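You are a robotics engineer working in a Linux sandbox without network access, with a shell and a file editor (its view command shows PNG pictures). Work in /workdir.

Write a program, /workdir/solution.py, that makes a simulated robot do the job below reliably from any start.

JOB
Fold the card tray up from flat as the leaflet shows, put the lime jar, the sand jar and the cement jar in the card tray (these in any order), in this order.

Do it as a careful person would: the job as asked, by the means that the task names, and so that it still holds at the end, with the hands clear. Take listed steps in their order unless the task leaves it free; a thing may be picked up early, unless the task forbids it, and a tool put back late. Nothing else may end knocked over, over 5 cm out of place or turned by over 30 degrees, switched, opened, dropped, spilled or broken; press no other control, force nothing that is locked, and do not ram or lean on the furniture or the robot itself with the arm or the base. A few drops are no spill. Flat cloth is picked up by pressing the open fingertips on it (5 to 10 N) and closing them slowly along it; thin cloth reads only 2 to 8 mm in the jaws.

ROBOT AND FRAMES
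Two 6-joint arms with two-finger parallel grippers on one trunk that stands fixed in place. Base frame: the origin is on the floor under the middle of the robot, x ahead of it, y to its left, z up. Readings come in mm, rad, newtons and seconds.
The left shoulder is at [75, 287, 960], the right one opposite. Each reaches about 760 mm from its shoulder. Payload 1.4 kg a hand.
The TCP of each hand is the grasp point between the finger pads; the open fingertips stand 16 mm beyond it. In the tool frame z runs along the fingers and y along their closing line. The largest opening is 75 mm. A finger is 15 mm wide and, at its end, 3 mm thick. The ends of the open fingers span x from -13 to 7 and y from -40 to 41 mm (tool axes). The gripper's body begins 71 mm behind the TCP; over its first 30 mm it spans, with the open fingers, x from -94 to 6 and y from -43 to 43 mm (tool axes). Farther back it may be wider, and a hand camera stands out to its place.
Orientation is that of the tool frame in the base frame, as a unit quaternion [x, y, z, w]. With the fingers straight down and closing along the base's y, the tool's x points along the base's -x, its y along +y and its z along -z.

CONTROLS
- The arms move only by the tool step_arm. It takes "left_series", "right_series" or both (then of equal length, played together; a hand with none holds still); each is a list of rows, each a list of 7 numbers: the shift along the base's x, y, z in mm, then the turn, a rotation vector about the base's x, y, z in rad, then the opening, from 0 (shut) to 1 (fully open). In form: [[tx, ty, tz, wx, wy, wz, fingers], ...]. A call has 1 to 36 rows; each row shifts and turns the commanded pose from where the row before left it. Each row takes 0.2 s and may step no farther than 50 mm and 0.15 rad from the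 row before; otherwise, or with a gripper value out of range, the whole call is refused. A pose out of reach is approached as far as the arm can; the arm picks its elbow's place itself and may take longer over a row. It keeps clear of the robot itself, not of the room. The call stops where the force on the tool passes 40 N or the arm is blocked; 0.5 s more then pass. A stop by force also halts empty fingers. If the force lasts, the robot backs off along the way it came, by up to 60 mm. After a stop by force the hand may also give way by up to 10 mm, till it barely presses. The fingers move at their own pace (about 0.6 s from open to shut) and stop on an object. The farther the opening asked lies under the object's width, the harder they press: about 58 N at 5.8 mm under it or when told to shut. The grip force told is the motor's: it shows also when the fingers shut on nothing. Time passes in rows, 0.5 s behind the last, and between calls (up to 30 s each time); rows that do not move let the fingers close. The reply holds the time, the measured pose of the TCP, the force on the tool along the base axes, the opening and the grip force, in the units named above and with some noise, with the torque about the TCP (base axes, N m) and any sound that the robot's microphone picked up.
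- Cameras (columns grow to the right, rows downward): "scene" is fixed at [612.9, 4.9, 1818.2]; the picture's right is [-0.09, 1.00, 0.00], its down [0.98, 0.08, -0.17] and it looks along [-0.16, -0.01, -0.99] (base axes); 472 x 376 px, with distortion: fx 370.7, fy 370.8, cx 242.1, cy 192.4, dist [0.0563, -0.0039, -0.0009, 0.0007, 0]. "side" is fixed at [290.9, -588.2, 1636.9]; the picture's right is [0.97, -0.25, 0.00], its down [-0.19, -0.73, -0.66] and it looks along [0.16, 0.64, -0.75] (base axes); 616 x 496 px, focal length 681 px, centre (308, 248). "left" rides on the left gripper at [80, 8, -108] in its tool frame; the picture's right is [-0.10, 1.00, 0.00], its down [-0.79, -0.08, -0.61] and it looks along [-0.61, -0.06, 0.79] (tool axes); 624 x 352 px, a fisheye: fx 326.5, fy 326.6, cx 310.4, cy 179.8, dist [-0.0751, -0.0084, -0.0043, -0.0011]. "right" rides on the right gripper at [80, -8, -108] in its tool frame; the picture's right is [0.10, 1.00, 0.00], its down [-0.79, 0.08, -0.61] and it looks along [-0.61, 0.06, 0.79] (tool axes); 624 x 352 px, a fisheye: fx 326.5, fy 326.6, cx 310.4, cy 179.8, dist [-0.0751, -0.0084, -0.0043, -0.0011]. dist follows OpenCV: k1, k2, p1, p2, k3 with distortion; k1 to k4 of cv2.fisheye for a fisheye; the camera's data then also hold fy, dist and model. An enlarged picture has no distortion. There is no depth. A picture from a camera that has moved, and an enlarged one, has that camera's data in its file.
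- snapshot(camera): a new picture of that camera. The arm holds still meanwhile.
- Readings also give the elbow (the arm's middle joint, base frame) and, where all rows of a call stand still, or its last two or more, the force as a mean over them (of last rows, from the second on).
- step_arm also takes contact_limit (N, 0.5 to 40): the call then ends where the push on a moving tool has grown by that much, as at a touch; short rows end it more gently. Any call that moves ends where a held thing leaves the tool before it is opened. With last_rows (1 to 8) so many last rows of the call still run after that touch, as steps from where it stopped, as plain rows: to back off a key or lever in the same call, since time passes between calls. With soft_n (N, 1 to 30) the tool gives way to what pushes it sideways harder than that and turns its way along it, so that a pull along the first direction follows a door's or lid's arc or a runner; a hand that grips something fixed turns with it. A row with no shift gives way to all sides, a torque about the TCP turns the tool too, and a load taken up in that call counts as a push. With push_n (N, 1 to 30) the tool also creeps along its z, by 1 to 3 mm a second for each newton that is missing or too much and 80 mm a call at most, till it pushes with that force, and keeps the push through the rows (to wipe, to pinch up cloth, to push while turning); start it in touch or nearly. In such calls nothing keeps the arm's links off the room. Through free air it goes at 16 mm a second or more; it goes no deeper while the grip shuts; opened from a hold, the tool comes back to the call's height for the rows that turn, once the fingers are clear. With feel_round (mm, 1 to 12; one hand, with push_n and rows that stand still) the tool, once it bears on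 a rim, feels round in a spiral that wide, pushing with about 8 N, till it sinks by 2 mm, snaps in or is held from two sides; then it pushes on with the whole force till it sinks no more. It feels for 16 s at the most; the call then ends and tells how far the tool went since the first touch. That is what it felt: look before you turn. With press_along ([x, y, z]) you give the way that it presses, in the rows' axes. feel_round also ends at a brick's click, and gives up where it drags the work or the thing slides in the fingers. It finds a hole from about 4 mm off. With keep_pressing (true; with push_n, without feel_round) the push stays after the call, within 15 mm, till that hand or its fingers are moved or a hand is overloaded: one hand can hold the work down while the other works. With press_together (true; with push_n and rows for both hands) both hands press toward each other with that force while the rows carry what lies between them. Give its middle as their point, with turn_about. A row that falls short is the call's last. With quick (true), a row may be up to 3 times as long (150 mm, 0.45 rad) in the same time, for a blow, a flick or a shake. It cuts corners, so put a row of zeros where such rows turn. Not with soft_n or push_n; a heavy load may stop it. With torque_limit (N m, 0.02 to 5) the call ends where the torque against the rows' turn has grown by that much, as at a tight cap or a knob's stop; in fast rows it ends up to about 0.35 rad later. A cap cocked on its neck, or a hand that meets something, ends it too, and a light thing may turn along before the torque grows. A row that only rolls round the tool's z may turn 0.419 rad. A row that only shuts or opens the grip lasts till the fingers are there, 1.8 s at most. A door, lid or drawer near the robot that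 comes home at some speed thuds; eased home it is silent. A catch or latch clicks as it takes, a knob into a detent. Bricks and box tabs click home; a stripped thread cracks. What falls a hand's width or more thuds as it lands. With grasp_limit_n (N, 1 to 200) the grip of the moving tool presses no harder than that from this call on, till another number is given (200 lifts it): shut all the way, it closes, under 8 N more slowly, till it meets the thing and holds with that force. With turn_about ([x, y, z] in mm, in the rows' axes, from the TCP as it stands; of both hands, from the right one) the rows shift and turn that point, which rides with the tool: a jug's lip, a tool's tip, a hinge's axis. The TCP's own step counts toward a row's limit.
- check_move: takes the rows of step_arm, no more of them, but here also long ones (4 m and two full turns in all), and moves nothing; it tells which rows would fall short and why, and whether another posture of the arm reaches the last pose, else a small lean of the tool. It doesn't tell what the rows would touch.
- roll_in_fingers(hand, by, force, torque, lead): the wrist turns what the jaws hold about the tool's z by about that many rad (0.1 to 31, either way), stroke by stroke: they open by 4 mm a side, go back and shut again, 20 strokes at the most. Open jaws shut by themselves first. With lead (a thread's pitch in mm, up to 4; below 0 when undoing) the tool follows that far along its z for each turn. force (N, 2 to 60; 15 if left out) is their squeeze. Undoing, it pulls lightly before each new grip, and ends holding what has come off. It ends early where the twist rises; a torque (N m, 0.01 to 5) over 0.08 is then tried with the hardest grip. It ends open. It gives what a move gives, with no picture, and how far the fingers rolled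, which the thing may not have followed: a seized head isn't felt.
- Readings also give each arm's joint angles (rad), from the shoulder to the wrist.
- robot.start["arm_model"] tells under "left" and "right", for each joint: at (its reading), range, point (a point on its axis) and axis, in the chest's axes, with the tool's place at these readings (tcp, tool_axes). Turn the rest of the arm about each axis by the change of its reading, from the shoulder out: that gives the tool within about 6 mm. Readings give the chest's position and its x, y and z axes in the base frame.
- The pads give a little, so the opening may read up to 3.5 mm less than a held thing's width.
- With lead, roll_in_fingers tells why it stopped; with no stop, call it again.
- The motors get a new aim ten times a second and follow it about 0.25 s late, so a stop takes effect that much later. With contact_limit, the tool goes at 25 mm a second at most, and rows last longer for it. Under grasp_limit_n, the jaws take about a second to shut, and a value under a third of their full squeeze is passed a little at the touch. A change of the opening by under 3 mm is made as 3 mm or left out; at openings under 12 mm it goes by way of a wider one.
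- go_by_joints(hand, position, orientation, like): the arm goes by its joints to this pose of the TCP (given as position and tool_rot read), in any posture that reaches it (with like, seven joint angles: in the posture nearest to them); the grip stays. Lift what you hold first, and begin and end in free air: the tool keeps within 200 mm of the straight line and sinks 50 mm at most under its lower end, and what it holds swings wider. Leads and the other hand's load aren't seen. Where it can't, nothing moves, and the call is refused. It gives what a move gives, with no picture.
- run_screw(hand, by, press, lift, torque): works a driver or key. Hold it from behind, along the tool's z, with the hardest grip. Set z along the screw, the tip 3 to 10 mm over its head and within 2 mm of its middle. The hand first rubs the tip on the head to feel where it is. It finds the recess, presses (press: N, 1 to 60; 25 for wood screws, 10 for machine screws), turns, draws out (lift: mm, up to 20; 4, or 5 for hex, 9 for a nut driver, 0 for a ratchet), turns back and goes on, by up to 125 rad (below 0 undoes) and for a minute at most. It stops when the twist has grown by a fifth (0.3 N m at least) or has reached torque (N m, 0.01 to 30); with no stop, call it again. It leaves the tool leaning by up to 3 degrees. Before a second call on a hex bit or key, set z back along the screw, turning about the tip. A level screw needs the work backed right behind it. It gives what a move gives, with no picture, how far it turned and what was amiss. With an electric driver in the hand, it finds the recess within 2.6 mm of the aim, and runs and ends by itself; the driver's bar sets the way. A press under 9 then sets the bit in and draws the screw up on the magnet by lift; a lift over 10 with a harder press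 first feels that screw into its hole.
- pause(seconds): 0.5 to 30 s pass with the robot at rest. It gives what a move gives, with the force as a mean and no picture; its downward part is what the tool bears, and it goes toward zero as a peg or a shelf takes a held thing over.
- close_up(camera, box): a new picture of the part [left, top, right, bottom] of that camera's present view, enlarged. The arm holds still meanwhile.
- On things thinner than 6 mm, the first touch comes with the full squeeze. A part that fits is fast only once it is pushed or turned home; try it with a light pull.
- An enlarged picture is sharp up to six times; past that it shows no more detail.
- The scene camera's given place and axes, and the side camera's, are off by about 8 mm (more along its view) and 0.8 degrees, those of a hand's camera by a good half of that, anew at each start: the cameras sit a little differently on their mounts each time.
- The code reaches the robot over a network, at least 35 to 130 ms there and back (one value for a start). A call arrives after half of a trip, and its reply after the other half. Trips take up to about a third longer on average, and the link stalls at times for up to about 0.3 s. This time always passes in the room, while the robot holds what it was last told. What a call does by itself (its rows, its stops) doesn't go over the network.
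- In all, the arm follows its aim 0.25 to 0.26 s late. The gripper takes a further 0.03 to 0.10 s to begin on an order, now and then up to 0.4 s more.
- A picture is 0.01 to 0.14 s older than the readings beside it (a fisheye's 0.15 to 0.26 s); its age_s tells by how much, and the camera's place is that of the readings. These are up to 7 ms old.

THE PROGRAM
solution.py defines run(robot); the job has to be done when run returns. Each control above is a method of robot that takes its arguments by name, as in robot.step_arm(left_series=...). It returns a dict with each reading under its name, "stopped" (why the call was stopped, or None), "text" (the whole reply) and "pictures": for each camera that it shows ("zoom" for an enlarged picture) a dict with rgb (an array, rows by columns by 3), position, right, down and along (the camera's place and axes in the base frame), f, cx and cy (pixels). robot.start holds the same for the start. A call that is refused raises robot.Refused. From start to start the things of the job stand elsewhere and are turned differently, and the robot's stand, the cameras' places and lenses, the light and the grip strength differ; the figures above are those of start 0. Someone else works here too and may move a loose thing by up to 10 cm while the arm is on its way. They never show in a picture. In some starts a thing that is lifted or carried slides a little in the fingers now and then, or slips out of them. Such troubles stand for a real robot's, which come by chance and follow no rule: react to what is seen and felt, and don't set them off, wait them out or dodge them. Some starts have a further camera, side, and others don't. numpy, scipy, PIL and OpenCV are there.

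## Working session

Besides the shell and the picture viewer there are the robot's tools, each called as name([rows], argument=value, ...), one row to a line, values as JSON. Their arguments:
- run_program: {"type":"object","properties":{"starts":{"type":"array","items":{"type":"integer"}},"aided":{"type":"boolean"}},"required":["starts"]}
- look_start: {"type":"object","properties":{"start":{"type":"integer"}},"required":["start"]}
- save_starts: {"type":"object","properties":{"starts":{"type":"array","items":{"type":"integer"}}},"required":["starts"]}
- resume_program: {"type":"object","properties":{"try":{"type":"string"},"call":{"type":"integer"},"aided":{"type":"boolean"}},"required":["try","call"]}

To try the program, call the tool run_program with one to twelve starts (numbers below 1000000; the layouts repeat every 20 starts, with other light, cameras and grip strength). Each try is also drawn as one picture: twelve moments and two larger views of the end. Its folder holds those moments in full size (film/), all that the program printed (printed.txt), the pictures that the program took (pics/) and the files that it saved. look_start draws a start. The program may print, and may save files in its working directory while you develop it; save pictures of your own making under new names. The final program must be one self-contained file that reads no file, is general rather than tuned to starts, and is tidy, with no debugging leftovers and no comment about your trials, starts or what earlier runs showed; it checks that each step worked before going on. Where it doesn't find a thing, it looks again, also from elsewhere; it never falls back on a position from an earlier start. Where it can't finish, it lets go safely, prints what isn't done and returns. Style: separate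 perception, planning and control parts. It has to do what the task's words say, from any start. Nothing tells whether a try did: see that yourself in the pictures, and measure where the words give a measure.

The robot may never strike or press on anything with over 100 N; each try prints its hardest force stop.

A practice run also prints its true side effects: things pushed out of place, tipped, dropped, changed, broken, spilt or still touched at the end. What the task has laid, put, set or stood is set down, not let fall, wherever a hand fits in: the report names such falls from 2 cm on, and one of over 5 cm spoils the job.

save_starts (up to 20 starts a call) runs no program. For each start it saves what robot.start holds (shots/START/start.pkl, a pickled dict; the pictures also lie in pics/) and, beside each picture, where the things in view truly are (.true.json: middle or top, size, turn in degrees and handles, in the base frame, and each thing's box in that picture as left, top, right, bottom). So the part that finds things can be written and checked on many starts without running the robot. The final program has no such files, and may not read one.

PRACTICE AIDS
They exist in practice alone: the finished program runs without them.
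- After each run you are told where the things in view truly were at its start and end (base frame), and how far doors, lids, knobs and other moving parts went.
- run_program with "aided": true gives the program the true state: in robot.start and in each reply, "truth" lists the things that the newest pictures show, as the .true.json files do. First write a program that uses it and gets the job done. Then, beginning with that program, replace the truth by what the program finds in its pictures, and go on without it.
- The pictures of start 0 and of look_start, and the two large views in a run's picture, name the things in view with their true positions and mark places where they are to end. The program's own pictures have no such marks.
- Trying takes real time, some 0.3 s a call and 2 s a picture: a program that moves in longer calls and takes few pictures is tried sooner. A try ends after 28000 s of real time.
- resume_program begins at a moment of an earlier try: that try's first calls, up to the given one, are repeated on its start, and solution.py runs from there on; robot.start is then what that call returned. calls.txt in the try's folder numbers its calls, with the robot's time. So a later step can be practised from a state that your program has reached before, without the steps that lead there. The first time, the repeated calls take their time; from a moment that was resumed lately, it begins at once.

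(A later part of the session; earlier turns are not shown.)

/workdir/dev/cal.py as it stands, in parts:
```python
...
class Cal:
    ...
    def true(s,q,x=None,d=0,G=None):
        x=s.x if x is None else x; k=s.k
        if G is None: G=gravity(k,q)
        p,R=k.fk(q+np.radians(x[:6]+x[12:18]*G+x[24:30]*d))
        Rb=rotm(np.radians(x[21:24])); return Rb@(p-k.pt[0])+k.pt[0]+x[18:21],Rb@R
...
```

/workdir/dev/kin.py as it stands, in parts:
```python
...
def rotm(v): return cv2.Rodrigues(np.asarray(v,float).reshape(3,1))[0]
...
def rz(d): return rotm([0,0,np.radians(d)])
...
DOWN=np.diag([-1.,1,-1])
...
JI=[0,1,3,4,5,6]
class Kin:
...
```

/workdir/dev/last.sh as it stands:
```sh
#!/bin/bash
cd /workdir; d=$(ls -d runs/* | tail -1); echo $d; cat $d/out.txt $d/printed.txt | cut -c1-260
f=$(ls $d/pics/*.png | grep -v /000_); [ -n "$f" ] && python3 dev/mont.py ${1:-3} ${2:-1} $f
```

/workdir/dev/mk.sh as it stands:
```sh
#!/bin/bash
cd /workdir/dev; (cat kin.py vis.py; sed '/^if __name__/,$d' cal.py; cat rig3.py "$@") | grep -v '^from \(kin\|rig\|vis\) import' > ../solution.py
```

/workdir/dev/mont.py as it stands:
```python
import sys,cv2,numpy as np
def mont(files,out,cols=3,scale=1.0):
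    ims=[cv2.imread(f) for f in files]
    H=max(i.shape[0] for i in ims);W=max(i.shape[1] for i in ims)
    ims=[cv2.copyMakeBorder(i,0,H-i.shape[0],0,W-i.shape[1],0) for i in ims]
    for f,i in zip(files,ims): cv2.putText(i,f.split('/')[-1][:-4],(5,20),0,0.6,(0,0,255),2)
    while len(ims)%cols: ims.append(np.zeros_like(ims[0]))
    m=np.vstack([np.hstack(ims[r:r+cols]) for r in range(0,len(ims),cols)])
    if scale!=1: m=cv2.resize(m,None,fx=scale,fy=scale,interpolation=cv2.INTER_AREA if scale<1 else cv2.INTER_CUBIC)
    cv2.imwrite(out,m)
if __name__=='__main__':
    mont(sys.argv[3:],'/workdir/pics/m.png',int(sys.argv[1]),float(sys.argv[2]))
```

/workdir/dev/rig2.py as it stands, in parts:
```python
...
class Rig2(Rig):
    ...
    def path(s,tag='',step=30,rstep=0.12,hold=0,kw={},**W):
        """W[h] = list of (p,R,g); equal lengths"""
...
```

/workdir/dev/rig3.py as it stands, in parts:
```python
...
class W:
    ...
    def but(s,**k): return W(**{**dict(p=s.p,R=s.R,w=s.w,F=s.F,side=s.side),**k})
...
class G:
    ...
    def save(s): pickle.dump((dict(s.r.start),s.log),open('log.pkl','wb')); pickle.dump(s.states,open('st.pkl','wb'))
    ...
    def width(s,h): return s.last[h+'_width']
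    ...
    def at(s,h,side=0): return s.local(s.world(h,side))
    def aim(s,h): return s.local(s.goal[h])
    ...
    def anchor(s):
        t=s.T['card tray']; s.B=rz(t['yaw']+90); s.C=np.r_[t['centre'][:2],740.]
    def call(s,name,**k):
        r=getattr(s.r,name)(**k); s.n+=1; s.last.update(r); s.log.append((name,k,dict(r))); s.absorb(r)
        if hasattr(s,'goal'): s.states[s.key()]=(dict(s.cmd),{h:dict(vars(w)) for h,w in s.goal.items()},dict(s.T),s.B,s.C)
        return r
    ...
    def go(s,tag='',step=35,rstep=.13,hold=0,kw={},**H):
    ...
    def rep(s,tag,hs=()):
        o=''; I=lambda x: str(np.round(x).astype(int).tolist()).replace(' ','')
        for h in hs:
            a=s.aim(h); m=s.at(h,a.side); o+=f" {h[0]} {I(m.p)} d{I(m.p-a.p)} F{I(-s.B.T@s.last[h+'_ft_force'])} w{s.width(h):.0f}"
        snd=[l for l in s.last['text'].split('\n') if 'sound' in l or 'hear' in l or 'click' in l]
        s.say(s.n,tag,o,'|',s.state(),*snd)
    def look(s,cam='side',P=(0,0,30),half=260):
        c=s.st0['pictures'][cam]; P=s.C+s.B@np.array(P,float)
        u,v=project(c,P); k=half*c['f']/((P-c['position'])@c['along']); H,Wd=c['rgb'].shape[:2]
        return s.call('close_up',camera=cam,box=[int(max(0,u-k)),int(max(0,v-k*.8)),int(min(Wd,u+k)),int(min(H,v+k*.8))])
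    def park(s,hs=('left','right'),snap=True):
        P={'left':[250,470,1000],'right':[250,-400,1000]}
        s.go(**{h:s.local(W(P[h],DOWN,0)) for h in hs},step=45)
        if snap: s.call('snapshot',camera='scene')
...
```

run_program(starts=[8], aided=true)

```text
start 8: the program ran to its end; ended at 96 s after 35 calls; force stops 0; side effects: keep box is still touched; picture: runs/024_start8/film.png
truly, at the start (base frame, mm): card tray middle [365.0, 180.0, 741.0], turned -90.0 degrees; lime jar middle [323.0, -140.0, 777.0], turned -90.0 degrees; card tray inside top [369.0, 180.0, 743.0], turned -90.0 degrees; sand jar middle [405.0, -140.0, 777.0], turned -90.0 degrees; cement jar middle [487.0, -140.0, 777.0], turned -90.0 degrees; jar tray middle [405.0, -140.0, 745.0], turned -90.0 degrees; card tray front wall middle [269.0, 180.0, 741.0], turned to 0.0 degrees (shut 90.0, open 0.0); card tray right inner wall middle [365.0, -22.0, 741.0], turned to 0.0 degrees (shut 90.0, open 0.0); card tray right front ear middle [271.0, 45.0, 741.0], turned to 0.0 degrees (shut 90.0, open 0.0); card tray right wall top middle [365.0, 10.0, 741.0], turned to 0.0 degrees (shut 90.0, open 0.0); card tray right outer wall middle [365.0, 42.0, 741.0], turned to 0.0 degrees (shut 90.0, open 0.0); card tray back wall middle [461.0, 180.0, 741.0], turned to 0.0 degrees (shut 90.0, open 0.0); card tray left front ear middle [271.0, 315.0, 741.0], turned to 0.0 degrees (shut 90.0, open 0.0); card tray left outer wall middle [365.0, 318.0, 741.0], turned to 0.0 degrees (shut 90.0, open 0.0); card tray right back ear middle [459.0, 45.0, 741.0], turned to 0.0 degrees (shut 90.0, open 0.0); card tray left wall top middle [365.0, 350.0, 741.0], turned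 to 0.0 degrees (shut 90.0, open 0.0)
truly, at the end (base frame, mm): card tray middle [354.0, 184.0, 741.0], turned -84.0 degrees; lime jar middle [323.0, -140.0, 777.0], turned -90.0 degrees; card tray inside top [358.0, 185.0, 743.0], turned -84.0 degrees; sand jar middle [405.0, -140.0, 777.0], turned -90.0 degrees; cement jar middle [487.0, -140.0, 777.0], turned -90.0 degrees; card tray front wall middle [259.0, 175.0, 742.0], turned to 0.1 degrees (shut 90.0, open 0.0); card tray left front ear middle [247.0, 309.0, 742.0], turned to 0.2 degrees (shut 90.0, open 0.0); card tray left outer wall middle [340.0, 321.0, 742.0], turned to 0.2 degrees (shut 90.0, open 0.0); card tray right front ear middle [273.0, 41.0, 742.0], turned to 0.1 degrees (shut 90.0, open 0.0); card tray left wall top middle [337.0, 353.0, 742.0], turned to -0.0 degrees (shut 90.0, open 0.0); card tray back wall middle [449.0, 194.0, 745.0], turned to 6.9 degrees (shut 90.0, open 0.0); card tray left inner wall middle [334.0, 385.0, 742.0], turned to -0.0 degrees (shut 90.0, open 0.0); card tray right outer wall middle [367.0, 47.0, 742.0], turned to 0.1 degrees (shut 90.0, open 0.0); card tray left back ear middle [434.0, 328.0, 745.0], turned to 0.0 degrees (shut 90.0, open 0.0); card tray right wall top middle [371.0, 15.0, 742.0], turned to -0.0 degrees (shut 90.0, open 0.0); card tray right back ear middle [461.0, 60.0, 745.0], turned to 0.1 degrees (shut 90.0, open 0.0)
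truly, parts that move: card tray front wall turns from 90 (shut) to 0 (open) degrees: 0 at the start, 0 to 0.1 on the way, 0.1 at the end; card tray right inner wall turns from 90 (shut) to 0 (open) degrees: 0 at the start, 0 to 0 on the way, -0 at the end; card tray right front ear turns from 90 (shut) to 0 (open) degrees: 0 at the start, 0 to 0.1 on the way, 0.1 at the end; card tray right wall top turns from 90 (shut) to 0 (open) degrees: 0 at the start, 0 to 0 on the way, -0 at the end; card tray right outer wall turns from 90 (shut) to 0 (open) degrees: 0 at the start, 0 to 0.1 on the way, 0.1 at the end; card tray back wall turns from 90 (shut) to 0 (open) degrees: 0 at the start, 0 to 24.6 on the way, 6.9 at the end; card tray left front ear turns from 90 (shut) to 0 (open) degrees: 0 at the start, 0 to 0.2 on the way, 0.2 at the end; card tray left outer wall turns from 90 (shut) to 0 (open) degrees: 0 at the start, 0 to 0.2 on the way, 0.2 at the end
```

```bash
cd /workdir; bash dev/last.sh
```

```text
runs/024_start8
4 down  l [57,30,-2] d[1,0,-5] F[2,0,-25] w75 | tray [0, 0, 1] yaw 0 tilt 0 
5 close  l [58,30,-2] d[3,0,-5] F[0,-1,-22] w67 | tray [2, 0, 1] yaw 0 tilt 0 
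6 lift  l [54,29,-1] d[-1,-1,-4] F[-4,0,-18] w63 | tray [2, 0, 1] yaw 0 tilt 0 B=25
8 rel  l [55,31,17] d[0,1,-1] F[2,-1,0] w73 | tray [0, 0, 1] yaw 0 tilt 0 B=6
11 hold  r [-16,-52,3] d[-1,-7,0] F[2,2,-19] w0 | tray [0, 0, 1] yaw 0 tilt 0 B=6
13 down  l [130,41,2] d[-2,1,0] F[-3,1,-4] w73 | tray [0, 0, 1] yaw 0 tilt 0 B=6
14 in  l [121,39,1] d[-3,-1,0] F[-6,1,-4] w74 | tray [0, 0, 1] yaw 0 tilt 0 B=6
15 up20  l [115,42,11] d[-5,2,-5] F[-9,0,2] w74 | tray [-3, 1, 1] yaw 2 tilt 0 B=13
16 up35  l [106,49,20] d[-7,9,-10] F[-7,-2,3] w74 | tray [-9, 3, 1] yaw 4 tilt 0 B=20
17 up50  l [84,47,30] d[-19,7,-7] F[-4,1,1] w73 | tray [-12, 3, 1] yaw 6 tilt 0 B=7
18 up65  l [57,45,29] d[-30,5,-5] F[-3,0,0] w73 | tray [-12, 4, 1] yaw 6 tilt 0 B=7
19 up78  l [54,45,31] d[-21,5,-2] F[-6,0,1] w73 | tray [-12, 4, 1] yaw 6 tilt 0 B=7
20 shut  l [47,41,35] d[-27,1,2] F[6,0,-1] w4 | tray [-12, 4, 1] yaw 6 tilt 0 B=7
24 pinch  l [61,46,26] d[-5,1,-6] F[-4,0,0] w0 | tray [-11, 4, 1] yaw 6 tilt 0 B=7
25 over  l [35,50,13] d[-10,5,-10] F[-1,-1,-2] w0 | tray [-11, 4, 1] yaw 6 tilt 0 B=7
27 back  l [65,46,28] d[-4,1,-4] F[6,0,-1] w0 | tray [-11, 4, 1] yaw 6 tilt 0 B=7
28 moved  l [120,44,33] d[0,-2,2] F[8,-2,-1] w0 | tray [-11, 4, 1] yaw 6 tilt 0 B=7
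30 off  l [119,45,109] d[0,-1,-3] F[5,0,2] w30 | tray [-11, 4, 1] yaw 6 tilt 0 B=7
34 down  l [-59,29,2] d[-4,-1,-1] F[0,1,-14] w75 | tray [0, 0, 1] yaw 6 tilt 0 B=7
STOP None ["left hand out of reach, approached as far as the arm can: row 10 (row 10: the arm would meet the robot's body; short by 5.0 mm and 0.017 rad)"]
```

```bash
cd /workdir; cat > dev/p2.py <<'E'
sind=lambda a: np.sin(np.radians(a)); cosd=lambda a: np.cos(np.radians(a))
def hold_on(g,h,p,R,N=12):
    p=np.array([*p,3.])
    g.go(**{h:[W(p+[0,0,130],R),W(p+[0,0,25],R)]})
    g.go('hold',**{h:[W(p+[0,0,4],R),W(p,R,0,[0,0,-N])]},step=5)
def hold_off(g,h):
    a=g.aim(h); g.go(**{h:[a.but(F=(0,0,0)),a.but(F=(0,0,0),p=a.p+[0,0,130])]})
def pry(g,h,A,d,R0,top,N,N2,lim,wait=0,first=True,t0=-2.5):
    """one-hand lift with the inner finger at A, outward d; returns the next seat or None when the jaws shut"""
    ax=np.cross(d,Z); side=-np.sign(R0[:,1]@d); Rt=lambda t: rotm(ax*np.radians(t))@R0
    def P(z,t,F,w=75): return W(A+z*Z,Rt(t),w,-F*Z,side)
    if first: g.go(**{h:[P(110,t0,0),P(22,t0,0)]})
    g.go(**{h:[P(4,t0,0),P(0,t0,2),P(0,t0,N)]},step=5)
    g.squeeze=True
    g.go('close',**{h:P(0,t0,N,69)},hold=4,kw=dict(grasp_limit_n=lim))
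    w0=g.width(h); 
    if w0<25: g.squeeze=False; return None
    g.go('lift',**{h:[P(0,t0+4,N,w0),P(0,top,N2,w0*.92)]},rstep=.04,hold=2)
    if wait and g.width(h)>25: g.call('pause',seconds=wait)
    g.squeeze=False
    if g.width(h)<25: return None
    g.go(**{h:P(0,top,5)},hold=1,kw=dict(grasp_limit_n=200)); g.go(**{h:P(0,t0,3)})
    a=g.at(h,side).p; A=A+d*((a-A)@d); g.go('rel',**{h:P(9,t0,0)})
    return A+d*(w0-71)
def wall(g,sg,v,h='left'):
    d=sg*U; ax=np.cross(d,Z); R0=rz(-90)@DOWN; A=55*d+v*V+3*Z
    for k,c in enumerate(((20,23,20,16,0),(34,15,13,10,20),(33,14,13,9,30),(30,14,13,10,30),(30,14,13,10,30))):
        A=pry(g,h,A,d,R0,*c,first=k==0)
        if A is None: break
    a=g.aim(h); m=g.at(h); hinge=a.p+d*((m.p-a.p)@d)-1.5*Z; t=np.degrees(np.arcsin(m.R[:,2]@d))
    Rt=lambda t: rotm(ax*np.radians(t))@R0
    def Q(t,w=0,F=3): return W(hinge+Rt(t)@[0,0,-4],Rt(t),w,-F*Z)
    g.go('pinch',**{h:Q(t)},hold=4,kw=dict(grasp_limit_n=40))
    return Q
def overfold(g,Q,h='left',top=44,to=None):
    g.go('over',**{h:Q(top)})
    g.call('pause',seconds=30)
    g.go('back',**{h:Q(-6)})
    a=g.aim(h).but(F=(0,0,0))
    if to is not None:
        a=a.but(p=a.p+g.B.T@(np.r_[to,740]-g.C)+2*Z); g.go('moved',**{h:a},step=12)
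    a=a.but(w=30); g.go(**{h:a},hold=2,kw=dict(grasp_limit_n=200)); g.go('off',**{h:a.but(p=a.p+100*Z)}); g.anchor()
E
cat > dev/e17.py <<'E'
@guard
def run(robot):
    g=G(robot,8); g.park()
    for sg in(1,-1):
        Q=wall(g,sg,0)
        overfold(g,Q,to=[415,180] if sg>0 else [385,180])
    g.park(); g.anchor()
    g.look(); g.save()
E
bash dev/mk.sh p2.py e17.py; python3 dev/dry.py 8
```

```text
(no output)
```

run_program(starts=[8], aided=true)

```text
start 8: the program ran to its end; ended at 74 s after 23 calls; force stops 1, the hardest at 40 N; side effects: keep box is still touched; picture: runs/025_start8/film.png
truly, at the start (base frame, mm): card tray middle [365.0, 180.0, 741.0], turned -90.0 degrees; lime jar middle [323.0, -140.0, 777.0], turned -90.0 degrees; card tray inside top [369.0, 180.0, 743.0], turned -90.0 degrees; sand jar middle [405.0, -140.0, 777.0], turned -90.0 degrees; cement jar middle [487.0, -140.0, 777.0], turned -90.0 degrees; jar tray middle [405.0, -140.0, 745.0], turned -90.0 degrees; card tray front wall middle [269.0, 180.0, 741.0], turned to 0.0 degrees (shut 90.0, open 0.0); card tray right inner wall middle [365.0, -22.0, 741.0], turned to 0.0 degrees (shut 90.0, open 0.0); card tray right front ear middle [271.0, 45.0, 741.0], turned to 0.0 degrees (shut 90.0, open 0.0); card tray right wall top middle [365.0, 10.0, 741.0], turned to 0.0 degrees (shut 90.0, open 0.0); card tray right outer wall middle [365.0, 42.0, 741.0], turned to 0.0 degrees (shut 90.0, open 0.0); card tray back wall middle [461.0, 180.0, 741.0], turned to 0.0 degrees (shut 90.0, open 0.0); card tray left front ear middle [271.0, 315.0, 741.0], turned to 0.0 degrees (shut 90.0, open 0.0); card tray left outer wall middle [365.0, 318.0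, 741.0], turned to 0.0 degrees (shut 90.0, open 0.0); card tray right back ear middle [459.0, 45.0, 741.0], turned to 0.0 degrees (shut 90.0, open 0.0); card tray left wall top middle [365.0, 350.0, 741.0], turned to 0.0 degrees (shut 90.0, open 0.0)
truly, at the end (base frame, mm): card tray middle [390.0, 178.0, 741.0], turned -90.0 degrees; lime jar middle [323.0, -140.0, 777.0], turned -90.0 degrees; card tray inside top [394.0, 178.0, 743.0], turned -90.0 degrees; sand jar middle [405.0, -140.0, 777.0], turned -90.0 degrees; cement jar middle [487.0, -140.0, 777.0], turned -90.0 degrees; card tray front wall middle [294.0, 179.0, 742.0], turned to 0.1 degrees (shut 90.0, open 0.0); card tray left front ear middle [296.0, 313.0, 742.0], turned to 0.1 degrees (shut 90.0, open 0.0); card tray right front ear middle [295.0, 44.0, 742.0], turned to 0.0 degrees (shut 90.0, open 0.0); card tray left outer wall middle [390.0, 316.0, 742.0], turned to 0.1 degrees (shut 90.0, open 0.0); card tray right outer wall middle [389.0, 41.0, 742.0], turned to 0.1 degrees (shut 90.0, open 0.0); card tray back wall middle [485.0, 178.0, 744.0], turned to 5.8 degrees (shut 90.0, open 0.0); card tray left wall top middle [390.0, 348.0, 742.0], turned to -0.0 degrees (shut 90.0, open 0.0); card tray right wall top middle [389.0, 9.0, 742.0], turned to -0.0 degrees (shut 90.0, open 0.0); card tray left inner wall middle [390.0, 380.0, 742.0], turned to -0.0 degrees (shut 90.0, open 0.0); card tray right inner wall middle [389.0, -23.0, 742.0], turned to -0.0 degrees (shut 90.0, open 0.0); card tray left back ear middle [484.0, 313.0, 744.0], turned to 0.0 degrees (shut 90.0, open 0.0)
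truly, parts that move: card tray front wall turns from 90 (shut) to 0 (open) degrees: 0 at the start, 0 to 0.1 on the way, 0.1 at the end; card tray right inner wall turns from 90 (shut) to 0 (open) degrees: 0 at the start, 0 to 0 on the way, -0 at the end; card tray right front ear turns from 90 (shut) to 0 (open) degrees: 0 at the start, 0 to 0 on the way, 0 at the end; card tray right wall top turns from 90 (shut) to 0 (open) degrees: 0 at the start, 0 to 0 on the way, -0 at the end; card tray right outer wall turns from 90 (shut) to 0 (open) degrees: 0 at the start, 0 to 0.2 on the way, 0.1 at the end; card tray back wall turns from 90 (shut) to 0 (open) degrees: 0 at the start, 0 to 7.6 on the way, 5.8 at the end; card tray left front ear turns from 90 (shut) to 0 (open) degrees: 0 at the start, 0 to 0.1 on the way, 0.1 at the end; card tray left outer wall turns from 90 (shut) to 0 (open) degrees: 0 at the start, 0 to 0.3 on the way, 0.1 at the end
```

```bash
cd /workdir; bash dev/last.sh
```

```text
runs/025_start8
5 close  l [58,0,-2] d[3,0,-5] F[-3,1,-23] w67 | tray [1, 0, 1] yaw 0 tilt 0 
6 lift  l [56,-1,-1] d[1,-1,-4] F[-1,1,-19] w45 | tray [1, 0, 1] yaw 0 tilt 0 B=6
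9 rel  l [57,1,9] d[-1,1,-3] F[2,0,1] w73 | tray [-2, 0, 1] yaw 0 tilt 0 B=6
11 close  l [58,-1,0] d[4,-1,-3] F[-1,2,-16] w66 | tray [0, 0, 1] yaw 0 tilt 0 B=6
12 lift  l [62,2,2] d[8,2,-1] F[-1,1,-8] w4 | tray [-3, 0, 1] yaw 0 tilt 0 B=8
13 pinch  l [59,3,4] d[-3,3,-1] F[0,-1,-3] w0 | tray [-6, 0, 1] yaw 0 tilt 0 B=8
14 over  l [59,3,4] d[-2,3,-1] F[0,1,-6] w0 | tray [-5, 0, 2] yaw 0 tilt 0 B=8
16 back  l [59,5,3] d[-5,5,-3] F[6,-2,-3] w0 | tray [-5, 0, 1] yaw 0 tilt 0 B=8
17 moved  l [114,0,9] d[0,0,2] F[8,-2,-1] w0 | tray [15, -1, 1] yaw 0 tilt 0 B=7
19 off  l [114,0,103] d[-1,0,-4] F[2,0,3] w30 | tray [25, -2, 1] yaw 0 tilt 0 B=6
22 close  l [-56,-1,4] d[-1,-1,1] F[-1,0,-1] w72 | tray [0, 0, 1] yaw 0 tilt 0 B=6
STOP stopped in row 2 (left hand): the force on the tool passed its limit at 40 N (the readings are from after the stop); the commanded pose is now the measured one []
```

```bash
cd /workdir; cat > dev/lt.py <<'E'
import sys,pickle,glob,numpy as np
sys.path.insert(0,'/workdir/dev')
from cal import *
run=sys.argv[1]; a,b=int(sys.argv[2]),int(sys.argv[3]); h=sys.argv[4] if len(sys.argv)>4 else 'left'
d=glob.glob(f'/workdir/runs/{run}*')[0]; n=d.split('start')[-1]
st,log=pickle.load(open(d+'/log.pkl','rb')); st0=pickle.load(open(f'/workdir/shots/{n}/start.pkl','rb'))
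cal=Cal(Kin(st0,h),h,pickle.load(open(f'/workdir/dev/x_start{n}.pkl','rb'))[h]); T={}
for i,(nm,k,r) in enumerate(log,1):
    for t in r.get('truth',[]): T[t['name']]=t
    if a<=i<=b and h+'_width' in r:
        p,R=cal.true(np.array(r[h+'_joint angles'])[JI]); w=r[h+'_width']; C=np.r_[T['card tray']['centre'][:2],740]
        print(i,nm[:5],len(k.get(h+'_series',[])),r['t'],'tips',p+R@[0,-w/2,16]-C,p+R@[0,w/2,16]-C,'z',np.degrees(np.arcsin(R[:2,2])),'w',w,'ff',r[h+'_finger_force'],'F',r[h+'_ft_force'],'M',r[h+'_ft_torque'],'B',T.get('card tray back wall',{}).get('now'),'F',T.get('card tray front wall',{}).get('now'))
E
python3 dev/lt.py 020 6 30; echo; python3 dev/lt.py 024 4 8; echo; python3 dev/lt.py 025 4 12;  python3 dev/lt.py 025 20 22
```

```text
6 step_ 11 11.0 tips [54.  -0.3 -1.6] [128.9  -0.1  -3.8] z [-1.7 -0.2] w 74.9 ff 0.0 F [1.3, 0.2, 23.9] M [0.14, 1.07, 0.04] B 0.0 F -0.0
7 step_ 6 12.7 tips [54.6 -0.7 -1. ] [124.1  -0.5  -2.8] z [-1.5 -0.2] w 69.5 ff 13.5 F [2.5, -1.9, 23.5] M [0.12, 1.06, 0.04] B 0.2 F -0.0
8 step_ 8 15.0 tips [51.8 -1.3  0. ] [101.7  -1.2  18.3] z [20.1 -0.5] w 53.1 ff 0.1 F [0.3, -0.2, 18.3] M [0.04, 0.48, -0.01] B 4.8 F -0.0
9 step_ 8 17.2 tips [55.6  0.3  4.3] [124.6   0.4  33.2] z [22.8  0.1] w 74.8 ff 0.1 F [-0.2, 0.3, 1.8] M [0.03, 0.02, -0.01] B 4.8 F -0.0
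10 step_ 4 18.6 tips [55.9  1.3  3. ] [130.8   1.4   2.2] z [-0.6  0.4] w 74.9 ff 0.1 F [-3.8, 1.7, 2.4] M [0.03, 0.0, 0.02] B 4.8 F -0.0
11 step_ 2 19.5 tips [53.3  1.5  6.7] [128.3   1.5   4.7] z [-1.5  0.3] w 75.0 ff 0.0 F [3.2, -1.4, -1.7] M [0.05, 0.02, 0.01] B 4.8 F -0.0
12 step_ 1 20.3 tips [53.2  1.1  6.7] [128.2   1.    4.7] z [-1.5  0.3] w 75.0 ff 0.1 F [-2.5, 0.3, 0.9] M [0.04, -0.06, -0.01] B 4.8 F -0.0
13 step_ 7 22.3 tips [55.3 -0.1  1.2] [130.2  -0.2  -0.1] z [-1. -0.] w 74.9 ff 0.0 F [0.7, 0.0, 10.4] M [0.05, 0.49, 0.03] B 4.8 F -0.0
14 step_ 6 24.1 tips [68.  -2.7  1.9] [124.1  -2.7   1.5] z [-0.4 -0.4] w 56.1 ff 6.7 F [3.4, -0.8, 8.8] M [0.04, 0.37, 0.11] B 7.9 F -0.0
15 step_ 12 27.0 tips [66.8 -3.5  3.6] [110.6  -3.3  34.3] z [35.  -0.2] w 53.4 ff 7.3 F [3.0, -1.6, 7.3] M [0.08, 0.36, 0.1] B 43.5 F 0.1
16 step_ 4 28.4 tips [67.4 -1.2  4.1] [127.7  -1.1  48.2] z [36.1  0.3] w 74.7 ff 0.1 F [1.2, -1.0, 3.5] M [0.07, 0.03, 0.05] B 16.5 F 0.1
17 step_ 6 30.2 tips [66.8 -1.3  2.6] [141.7  -1.4   2.4] z [-0.2  0.1] w 74.9 ff 0.1 F [-4.5, 1.2, 3.4] M [0.03, -0.02, 0.02] B 16.5 F 0.1
18 step_ 2 31.1 tips [63.1 -0.4  7.9] [138.1  -0.4   6.1] z [-1.4  0.4] w 75.0 ff 0.0 F [-2.4, 0.3, -0.2] M [0.0, -0.06, 0.0] B 16.5 F 0.1
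19 step_ 1 31.9 tips [63.1 -0.4  7.9] [138.1  -0.4   6.1] z [-1.4  0.4] w 75.0 ff 0.0 F [0.5, -0.3, -0.5] M [0.04, -0.04, -0.02] B 16.5 F 0.1
20 step_ 7 33.9 tips [61.1 -1.   1.1] [136.1  -1.3  -0.7] z [-1.4  0.2] w 75.0 ff 0.0 F [-0.2, -0.1, 9.5] M [0.07, 0.45, 0.0] B 16.5 F 0.1
21 step_ 6 35.6 tips [67.7 -1.7  1.6] [121.6  -1.8  -0. ] z [-1.7  0. ] w 53.9 ff 8.1 F [3.5, -1.1, 10.2] M [0.05, 0.43, 0.02] B 17.4 F 0.1
22 step_ 13 38.9 tips [64.7 -3.9  3. ] [105.2  -3.8  34.6] z [37.9 -0.9] w 51.4 ff 10.1 F [1.9, -0.9, 9.6] M [0.01, 0.38, 0.09] B 58.4 F 0.1
23 step_ 4 40.2 tips [65.3 -2.   3.6] [123.2  -1.8  50.8] z [39.2 -0. ] w 74.7 ff 0.1 F [-0.3, -0.1, 3.9] M [0.0, 0.0, 0.04] B 25.6 F 0.1
24 step_ 6 42.0 tips [66.6 -0.8  2.9] [141.5  -1.    2.9] z [-0.   0.3] w 74.9 ff 0.1 F [-3.8, 1.4, 1.7] M [0.05, -0.01, 0.04] B 25.6 F 0.1
25 step_ 2 43.0 tips [64.  -0.6  8.8] [139.   -0.7   6.9] z [-1.4  0. ] w 75.0 ff 0.0 F [-3.9, 0.5, 0.5] M [0.0, -0.06, 0.03] B 25.6 F 0.1
26 step_ 2 43.9 tips [58.   1.2  5.7] [132.9   1.    3. ] z [-2.1  0.3] w 75.0 ff 0.1 F [1.9, -0.7, -1.4] M [0.05, -0.02, -0.01] B 25.6 F 0.1
27 step_ 7 45.9 tips [58.  -0.5  1.4] [132.9  -0.8  -0.8] z [-1.7  0.2] w 75.0 ff 0.0 F [0.1, -0.1, 10.3] M [0.0, 0.32, -0.06] B 25.6 F 0.1
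28 step_ 6 47.8 tips [66.   0.7  1.3] [117.4   0.8  -0.4] z [-1.8  0.2] w 51.4 ff 3.4 F [-3.2, 0.9, 11.5] M [0.1, 0.35, -0.02] B 27.3 F 0.1
29 step_ 8 50.0 tips [65.3 -2.7  3.5] [109.5  -2.6  20.4] z [20.9 -0.5] w 47.3 ff 9.2 F [5.8, -1.8, 6.3] M [0.16, 0.38, -0.04] B 52.2 F 0.1
30 step_ 4 51.3 tips [63.1 -1.3  3.1] [132.9  -1.2  30. ] z [21.1  0. ] w 74.8 ff 0.0 F [-0.7, 1.0, 2.8] M [0.05, -0.02, 0.02] B 25.9 F 0.1

4 step_ 14 9.3 tips [56.6 30.5 -2.1] [131.1  31.2  -4.7] z [-2.   0.2] w 74.6 ff 0.1 F [-2.5, -0.3, 24.7] M [-0.08, -0.37, 0.02] B 0.0 F -0.0
5 step_ 4 10.7 tips [56.3 30.7 -1.9] [123.5  31.3  -4.4] z [-2.1  0. ] w 67.2 ff 13.6 F [0.5, 0.8, 22.4] M [0.06, 0.55, 0.11] B 0.0 F -0.0
6 step_ 10 13.2 tips [52.1 30.3 -1.5] [112.3  30.5  17.8] z [17.8 -0.5] w 63.2 ff 7.3 F [3.5, 0.3, 18.2] M [0.05, 0.8, 0.0] B 24.6 F -0.0
7 step_ 8 15.4 tips [59.7 30.7  3.2] [128.3  30.7  27.9] z [19.8  0.1] w 72.9 ff 0.1 F [-3.6, 1.7, 3.0] M [0.01, 0.06, 0.01] B 5.5 F -0.0
8 step_ 4 16.8 tips [55.  31.6 17.3] [128.2  31.4  16.9] z [-0.3  0.5] w 73.2 ff 0.0 F [-1.6, 0.9, -0.3] M [0.0, -0.08, 0.04] B 5.5 F -0.0

4 step_ 14 9.4 tips [55.8  1.8 -1.8] [130.3   2.6  -4.4] z [-2.   0.4] w 74.6 ff 0.1 F [0.5, -1.2, 24.8] M [0.02, 0.22, 0.1] B 0.0 F -0.0
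5 step_ 5 11.0 tips [56.6  1.2 -1.8] [124.    1.8  -4.1] z [-1.9  0.2] w 67.4 ff 12.8 F [2.6, -0.9, 22.9] M [0.16, 0.94, 0.18] B 0.1 F -0.0
6 step_ 13 14.5 tips [55.1  0.4 -1.5] [97.5  0.5 12.7] z [18.5 -0.5] w 44.7 ff 0.1 F [0.9, -0.6, 18.6] M [0.04, 0.41, 0.12] B 6.1 F -0.0
7 step_ 7 16.5 tips [58.5 -0.3  3.3] [126.7  -0.3  28.9] z [20.6 -0.1] w 72.8 ff 0.0 F [-2.9, 2.8, 3.7] M [0.02, -0.01, -0.04] B 6.1 F -0.0
8 step_ 4 17.8 tips [59.3  1.4  2.7] [132.2   1.2   0.6] z [-1.7  0.6] w 72.9 ff 0.0 F [-4.9, 2.4, 3.3] M [0.01, 0.04, 0.08] B 6.1 F -0.0
9 step_ 2 18.8 tips [58.8  1.6  9.2] [131.7   1.7   6. ] z [-2.6  0.5] w 73.0 ff 0.2 F [-1.7, 0.4, -0.7] M [0.02, 0.0, 0.03] B 6.1 F -0.0
10 step_ 9 21.2 tips [56.8  0.6  0.3] [129.3   0.9  -2.4] z [-2.1  0.3] w 72.6 ff 0.0 F [0.8, -2.0, 15.3] M [0.0, -0.33, 0.05] B 6.1 F -0.0
11 step_ 5 22.7 tips [57.6 -0.   0.2] [123.9   0.2  -2. ] z [-1.9  0.1] w 66.3 ff 7.7 F [1.4, -1.8, 16.1] M [0.09, 0.62, 0.05] B 6.1 F -0.0
12 step_ 19 27.4 tips [65.   2.6  2.1] [68.8  2.6  4.3] z [30.  -0.8] w 4.4 ff 0.0 F [0.8, -1.3, 7.7] M [-0.03, -0.08, -0.04] B 7.6 F 0.1
20 step_ 9 69.5 tips [-127.6   -0.6   24.2] [-52.7  -0.7  27.8] z [ 2.8 -0.5] w 75.0 ff 0.0 F [0.1, 0.1, 2.2] M [0.02, 0.04, 0.01] B 5.8 F 0.1
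21 step_ 14 72.9 tips [-139.3    1.8   -2.1] [-64.3   1.9  -1.5] z [ 0.5 -0.4] w 75.0 ff 0.1 F [1.0, -1.0, 23.6] M [0.09, -0.73, 0.05] B 5.8 F 0.1
22 step_ 5 73.7 tips [-127.8    0.3    0.3] [-56.    0.2   3.5] z [ 2.6 -0.1] w 71.9 ff 0.1 F [0.9, -0.4, 1.4] M [0.02, 0.06, 0.0] B 5.8 F 0.1
```

```bash
cd /workdir; python3 - <<'E'
import pickle,numpy as np
np.set_printoptions(precision=3,suppress=True,linewidth=200)
st,log=pickle.load(open('runs/025_start8/log.pkl','rb'))
for i in (20,21):
    n,k,r=log[i]; print(np.array(k['left_series'])[-7:]); print('\n'.join(l for l in r['text'].split('\n') if not l.startswith(('right','chest','truth')))[:900])
E
cat runs/025_start8/calls.txt | tail -4 | cut -c1-200; cat runs/025_start8/printed.txt | head
```

```text
[[-6.802  2.211 -3.031  0.003  0.027  0.001  1.   ]
 [-6.842  2.235 -2.835  0.003  0.027  0.001  1.   ]
 [-6.877  2.256 -2.638  0.003  0.027  0.002  1.   ]
 [-6.906  2.273 -2.44   0.003  0.027  0.002  1.   ]
 [-6.931  2.288 -2.242  0.003  0.027  0.002  1.   ]
 [-6.95   2.299 -2.044  0.003  0.027  0.003  1.   ]
 [-6.965  2.306 -1.845  0.003  0.027  0.003  1.   ]]
t: 72.9
left_position: [284.7, 167.5, 753.9]
left_tool_rot: [0.717, 0.696, -0.012, 0.036]
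left_ft_force: [1.0, -1.0, 23.6]
left_ft_torque: [0.09, -0.73, 0.05]
left_width: 75.0
left_finger_force: 0.1
left_joint angles: [0.648, 0.403, 0.0, 2.367, 0.307, 1.536, -0.953]
left_elbow: [157.9, 225.1, 1202.9]
left joints allow a turn about the tool's z of: [0.0, -1.047]
[[ 4.526 -0.602 -0.475 -0.001 -0.007 -0.001  0.   ]
 [ 0.     0.     0.     0.     0.     0.     0.   ]
 [ 0.     0.     0.     0.     0.     0.     0.   ]
 [ 0.     0.     0.     0.     0.     0.     0.   ]
 [ 0.     0.     0.     0.     0.     0.     0.   ]]
t: 73.7
left_position: [293.7, 166.9, 757.6]
left_tool_rot: [0.718, 0.695, 0.003, 0.046]
left_ft_force: [0.9, -0.4, 1.4]
left_ft_torque: [0.02, 0.06, 0.0]
left_width: 71.9
left_finger_force: 0.1
left_joint angles: [0.648, 0.396, 0.0, 2.356, 0.298, 1.562, -0.956]
left_elbow: [157.0, 226.9, 1204.0]
left joints allow a turn about the tool's z of: [1.047, -3.316]
stops so far: 1, the hardest at 40 N
stopped in row 2 (left hand): the force on the tool passed its limit at 40 N (the readings are from after the stop); the commanded pose is now the measured one
20 69.5 s step_arm
21 72.9 s step_arm
22 73.7 s step_arm
23 73.8 s close_up
```

```bash
cd /workdir; python3 - <<'E'
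s=open('dev/p2.py').read()
a=s.index('def pry'); b=s.index('def overfold')
s=s[:a]+'''def pry(g,h,A,d,R0,plan,lim,wait=0,first=True,t0=-2.5):
    """one-hand lift with the inner finger at A, outward d; plan = (tilt, down, inward)"""
    ax=np.cross(d,Z); side=-np.sign(R0[:,1]@d); Rt=lambda t: rotm(ax*np.radians(t))@R0
    def P(z,t,F,X=0,w=75): return W(A+z*Z,Rt(t),w,-F*Z-X*d,side)
    N,X=plan[0][1:]; top=plan[-1][0]
    if first: g.go(**{h:[P(110,t0,0),P(22,t0,0)]})
    g.go(**{h:[P(4,t0,0),P(0,t0,2),P(0,t0,N)]},step=5)
    g.squeeze=True; g.goal[h]=g.goal[h]
    g.go('close',**{h:P(0,t0,N)},hold=4,kw=dict(grasp_limit_n=lim))
    w0=g.width(h)
    if w0>25: g.go('lift',**{h:[P(0,t0,N,X,w0)]+[P(0,t,n,x,w0) for t,n,x in plan]},rstep=.04,hold=1)
    if wait and g.width(h)>25: g.call('pause',seconds=wait)
    g.squeeze=False
    if g.width(h)<25: return None
    g.go(**{h:P(0,top,6,0,w0)},kw=dict(grasp_limit_n=lim)) if 0 else 0
    g.go(**{h:P(0,top,5)},hold=1,kw=dict(grasp_limit_n=200)); g.go(**{h:P(0,t0,3)})
    a=g.at(h,side).p; A=A+d*((a-A)@d); g.go('rel',**{h:P(9,t0,0)})
    return A
def wall(g,sg,v,h='left'):
    d=sg*U; ax=np.cross(d,Z); R0=rz(-90)@DOWN; A=58*d+v*V+3*Z
    C=(([(2,20,5),(20,19,4)],12,10),([(2,17,4),(15,16,3),(40,11,0)],12,20),([(2,15,3),(15,14,2),(42,11,0)],12,30),([(0,18,2),(20,14,0)],30,0))
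    for k,c in enumerate(C):
        A=pry(g,h,A,d,R0,*c,first=k==0)
        if A is None: break
        g.anchor(); A=58*d+v*V+3*Z
    g.anchor(); a=g.aim(h); m=g.at(h); hinge=a.p+d*((m.p-a.p)@d)-1.5*Z; t=np.degrees(np.arcsin(m.R[:,2]@d))
    Rt=lambda t: rotm(ax*np.radians(t))@R0
    def Q(t,w=0,F=3): return W(hinge+Rt(t)@[0,0,-4],Rt(t),w,-F*Z)
    g.go('pinch',**{h:Q(t)},hold=4,kw=dict(grasp_limit_n=40))
    if g.width(h)<1: g.save(); raise SystemExit
    return Q
'''+s[b:]
open('dev/p2.py','w').write(s)
s=open('dev/rig3.py').read()
s=s.replace('''w{s.width(h):.0f}"''','''w{s.width(h):.0f}/{s.last[h+'_finger_force']:.0f}"''')
open('dev/rig3.py','w').write(s)
E
bash dev/mk.sh p2.py e17.py; python3 dev/dry.py 8
```

```text
(no output)
```

run_program(starts=[8], aided=true)

```text
start 8: the program ran to its end; ended at 174 s after 37 calls; force stops 1, the hardest at 40 N; side effects: keep box is still touched; picture: runs/026_start8/film.png
truly, at the start (base frame, mm): card tray middle [365.0, 180.0, 741.0], turned -90.0 degrees; lime jar middle [323.0, -140.0, 777.0], turned -90.0 degrees; card tray inside top [369.0, 180.0, 743.0], turned -90.0 degrees; sand jar middle [405.0, -140.0, 777.0], turned -90.0 degrees; cement jar middle [487.0, -140.0, 777.0], turned -90.0 degrees; jar tray middle [405.0, -140.0, 745.0], turned -90.0 degrees; card tray front wall middle [269.0, 180.0, 741.0], turned to 0.0 degrees (shut 90.0, open 0.0); card tray right inner wall middle [365.0, -22.0, 741.0], turned to 0.0 degrees (shut 90.0, open 0.0); card tray right front ear middle [271.0, 45.0, 741.0], turned to 0.0 degrees (shut 90.0, open 0.0); card tray right wall top middle [365.0, 10.0, 741.0], turned to 0.0 degrees (shut 90.0, open 0.0); card tray right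 outer wall middle [365.0, 42.0, 741.0], turned to 0.0 degrees (shut 90.0, open 0.0); card tray back wall middle [461.0, 180.0, 741.0], turned to 0.0 degrees (shut 90.0, open 0.0); card tray left front ear middle [271.0, 315.0, 741.0], turned to 0.0 degrees (shut 90.0, open 0.0); card tray left outer wall middle [365.0, 318.0, 741.0], turned to 0.0 degrees (shut 90.0, open 0.0); card tray right back ear middle [459.0, 45.0, 741.0], turned to 0.0 degrees (shut 90.0, open 0.0); card tray left wall top middle [365.0, 350.0, 741.0], turned to 0.0 degrees (shut 90.0, open 0.0)
truly, at the end (base frame, mm): card tray middle [415.0, 176.0, 741.0], turned -91.0 degrees; lime jar middle [323.0, -140.0, 777.0], turned -90.0 degrees; card tray inside top [419.0, 176.0, 743.0], turned -91.0 degrees; sand jar middle [405.0, -140.0, 777.0], turned -90.0 degrees; cement jar middle [487.0, -140.0, 777.0], turned -90.0 degrees; card tray front wall middle [319.0, 177.0, 742.0], turned to 0.9 degrees (shut 90.0, open 0.0); card tray left front ear middle [323.0, 312.0, 742.0], turned to 0.5 degrees (shut 90.0, open 0.0); card tray right front ear middle [318.0, 43.0, 742.0], turned to 0.2 degrees (shut 90.0, open 0.0); card tray left outer wall middle [417.0, 313.0, 742.0], turned to 0.5 degrees (shut 90.0, open 0.0); card tray back wall middle [488.0, 175.0, 770.0], turned to 75.9 degrees (shut 90.0, open 0.0); card tray right outer wall middle [413.0, 38.0, 742.0], turned to 0.1 degrees (shut 90.0, open 0.0); card tray left wall top middle [418.0, 346.0, 742.0], turned to -0.1 degrees (shut 90.0, open 0.0); card tray right wall top middle [412.0, 6.0, 742.0], turned to -0.1 degrees (shut 90.0, open 0.0); card tray left back ear middle [490.0, 309.0, 768.0], turned to -0.1 degrees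 (shut 90.0, open 0.0); card tray right back ear middle [486.0, 40.0, 768.0], turned to -0.2 degrees (shut 90.0, open 0.0); card tray left inner wall middle [418.0, 378.0, 742.0], turned to -0.1 degrees (shut 90.0, open 0.0)
truly, parts that move: card tray front wall turns from 90 (shut) to 0 (open) degrees: 0 at the start, 0 to 3.1 on the way, 0.9 at the end; card tray right inner wall turns from 90 (shut) to 0 (open) degrees: 0 at the start, 0 to 0 on the way, -0 at the end; card tray right front ear turns from 90 (shut) to 0 (open) degrees: 0 at the start, 0 to 0.2 on the way, 0.2 at the end; card tray right wall top turns from 90 (shut) to 0 (open) degrees: 0 at the start, -0.1 to 0 on the way, -0.1 at the end; card tray right outer wall turns from 90 (shut) to 0 (open) degrees: 0 at the start, 0 to 0.6 on the way, 0.1 at the end; card tray back wall turns from 90 (shut) to 0 (open) degrees: 0 at the start, 0 to 128.5 on the way, 75.9 at the end; card tray left front ear turns from 90 (shut) to 0 (open) degrees: 0 at the start, 0 to 0.5 on the way, 0.5 at the end; card tray left outer wall turns from 90 (shut) to 0 (open) degrees: 0 at the start, 0 to 0.9 on the way, 0.5 at the end
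```

```bash
cd /workdir; bash dev/last.sh
```

```text
runs/026_start8
5 close  l [64,1,-1] d[6,1,-4] F[0,-1,-20] w63/11 | tray [3, 0, 1] yaw 0 tilt 0 
6 lift  l [52,-1,-2] d[-6,-1,-5] F[-7,0,-20] w61/8 | tray [-2, 1, 1] yaw 0 tilt 0 B=24
10 rel  l [58,2,9] d[-1,2,-3] F[1,0,0] w75/0 | tray [-2, 1, 2] yaw 0 tilt 0 B=9
12 close  l [65,0,0] d[7,0,-3] F[0,1,-18] w62/8 | tray [3, 0, 2] yaw 0 tilt 0 B=9
13 lift  l [61,-3,2] d[3,-3,-1] F[-3,1,-9] w54/9 | tray [-4, 0, 1] yaw 0 tilt 0 B=45
17 rel  l [61,1,12] d[0,1,0] F[3,-2,-1] w75/0 | tray [-5, 0, 1] yaw 0 tilt 0 B=23
19 close  l [71,0,0] d[13,0,-3] F[0,0,-15] w51/8 | tray [4, 0, 2] yaw 0 tilt 0 B=24
20 lift  l [61,-2,5] d[3,-2,2] F[-1,0,-12] w45/9 | tray [-3, 1, 1] yaw -1 tilt 0 B=72
24 rel  l [59,2,10] d[-1,2,-2] F[1,0,1] w75/0 | tray [-6, 1, 1] yaw -1 tilt 0 B=41
26 close  l [75,3,-1] d[17,3,-4] F[2,0,-20] w2/30 | tray [8, 0, 1] yaw -1 tilt 0 B=82
27 pinch  l [64,2,4] d[-4,3,-2] F[0,0,-4] w2/49 | tray [-2, 1, 1] yaw -1 tilt 0 B=81
28 over  l [63,3,10] d[-2,3,6] F[4,2,-23] w3/50 | tray [-3, 1, 5] yaw -1 tilt 3 F=3 B=125
30 back  l [66,2,5] d[-2,2,0] F[5,-3,-4] w2/48 | tray [-1, 0, 1] yaw -1 tilt 0 B=83
31 moved  l [121,-1,9] d[-3,1,2] F[8,-1,-1] w2/49 | tray [53, -5, 3] yaw -1 tilt 1 B=82
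33 off  l [123,0,104] d[0,1,-3] F[-4,1,0] w30/0 | tray [53, -5, 1] yaw -1 tilt 0 B=76
36 close  l [-62,-1,4] d[-4,-1,1] F[-2,1,-2] w61/0 | tray [2, 0, 1] yaw -1 tilt 0 B=76
STOP stopped in row 1 (left hand): the force on the tool passed its limit at 40 N (the readings are from after the stop); the commanded pose is now the measured one []
```

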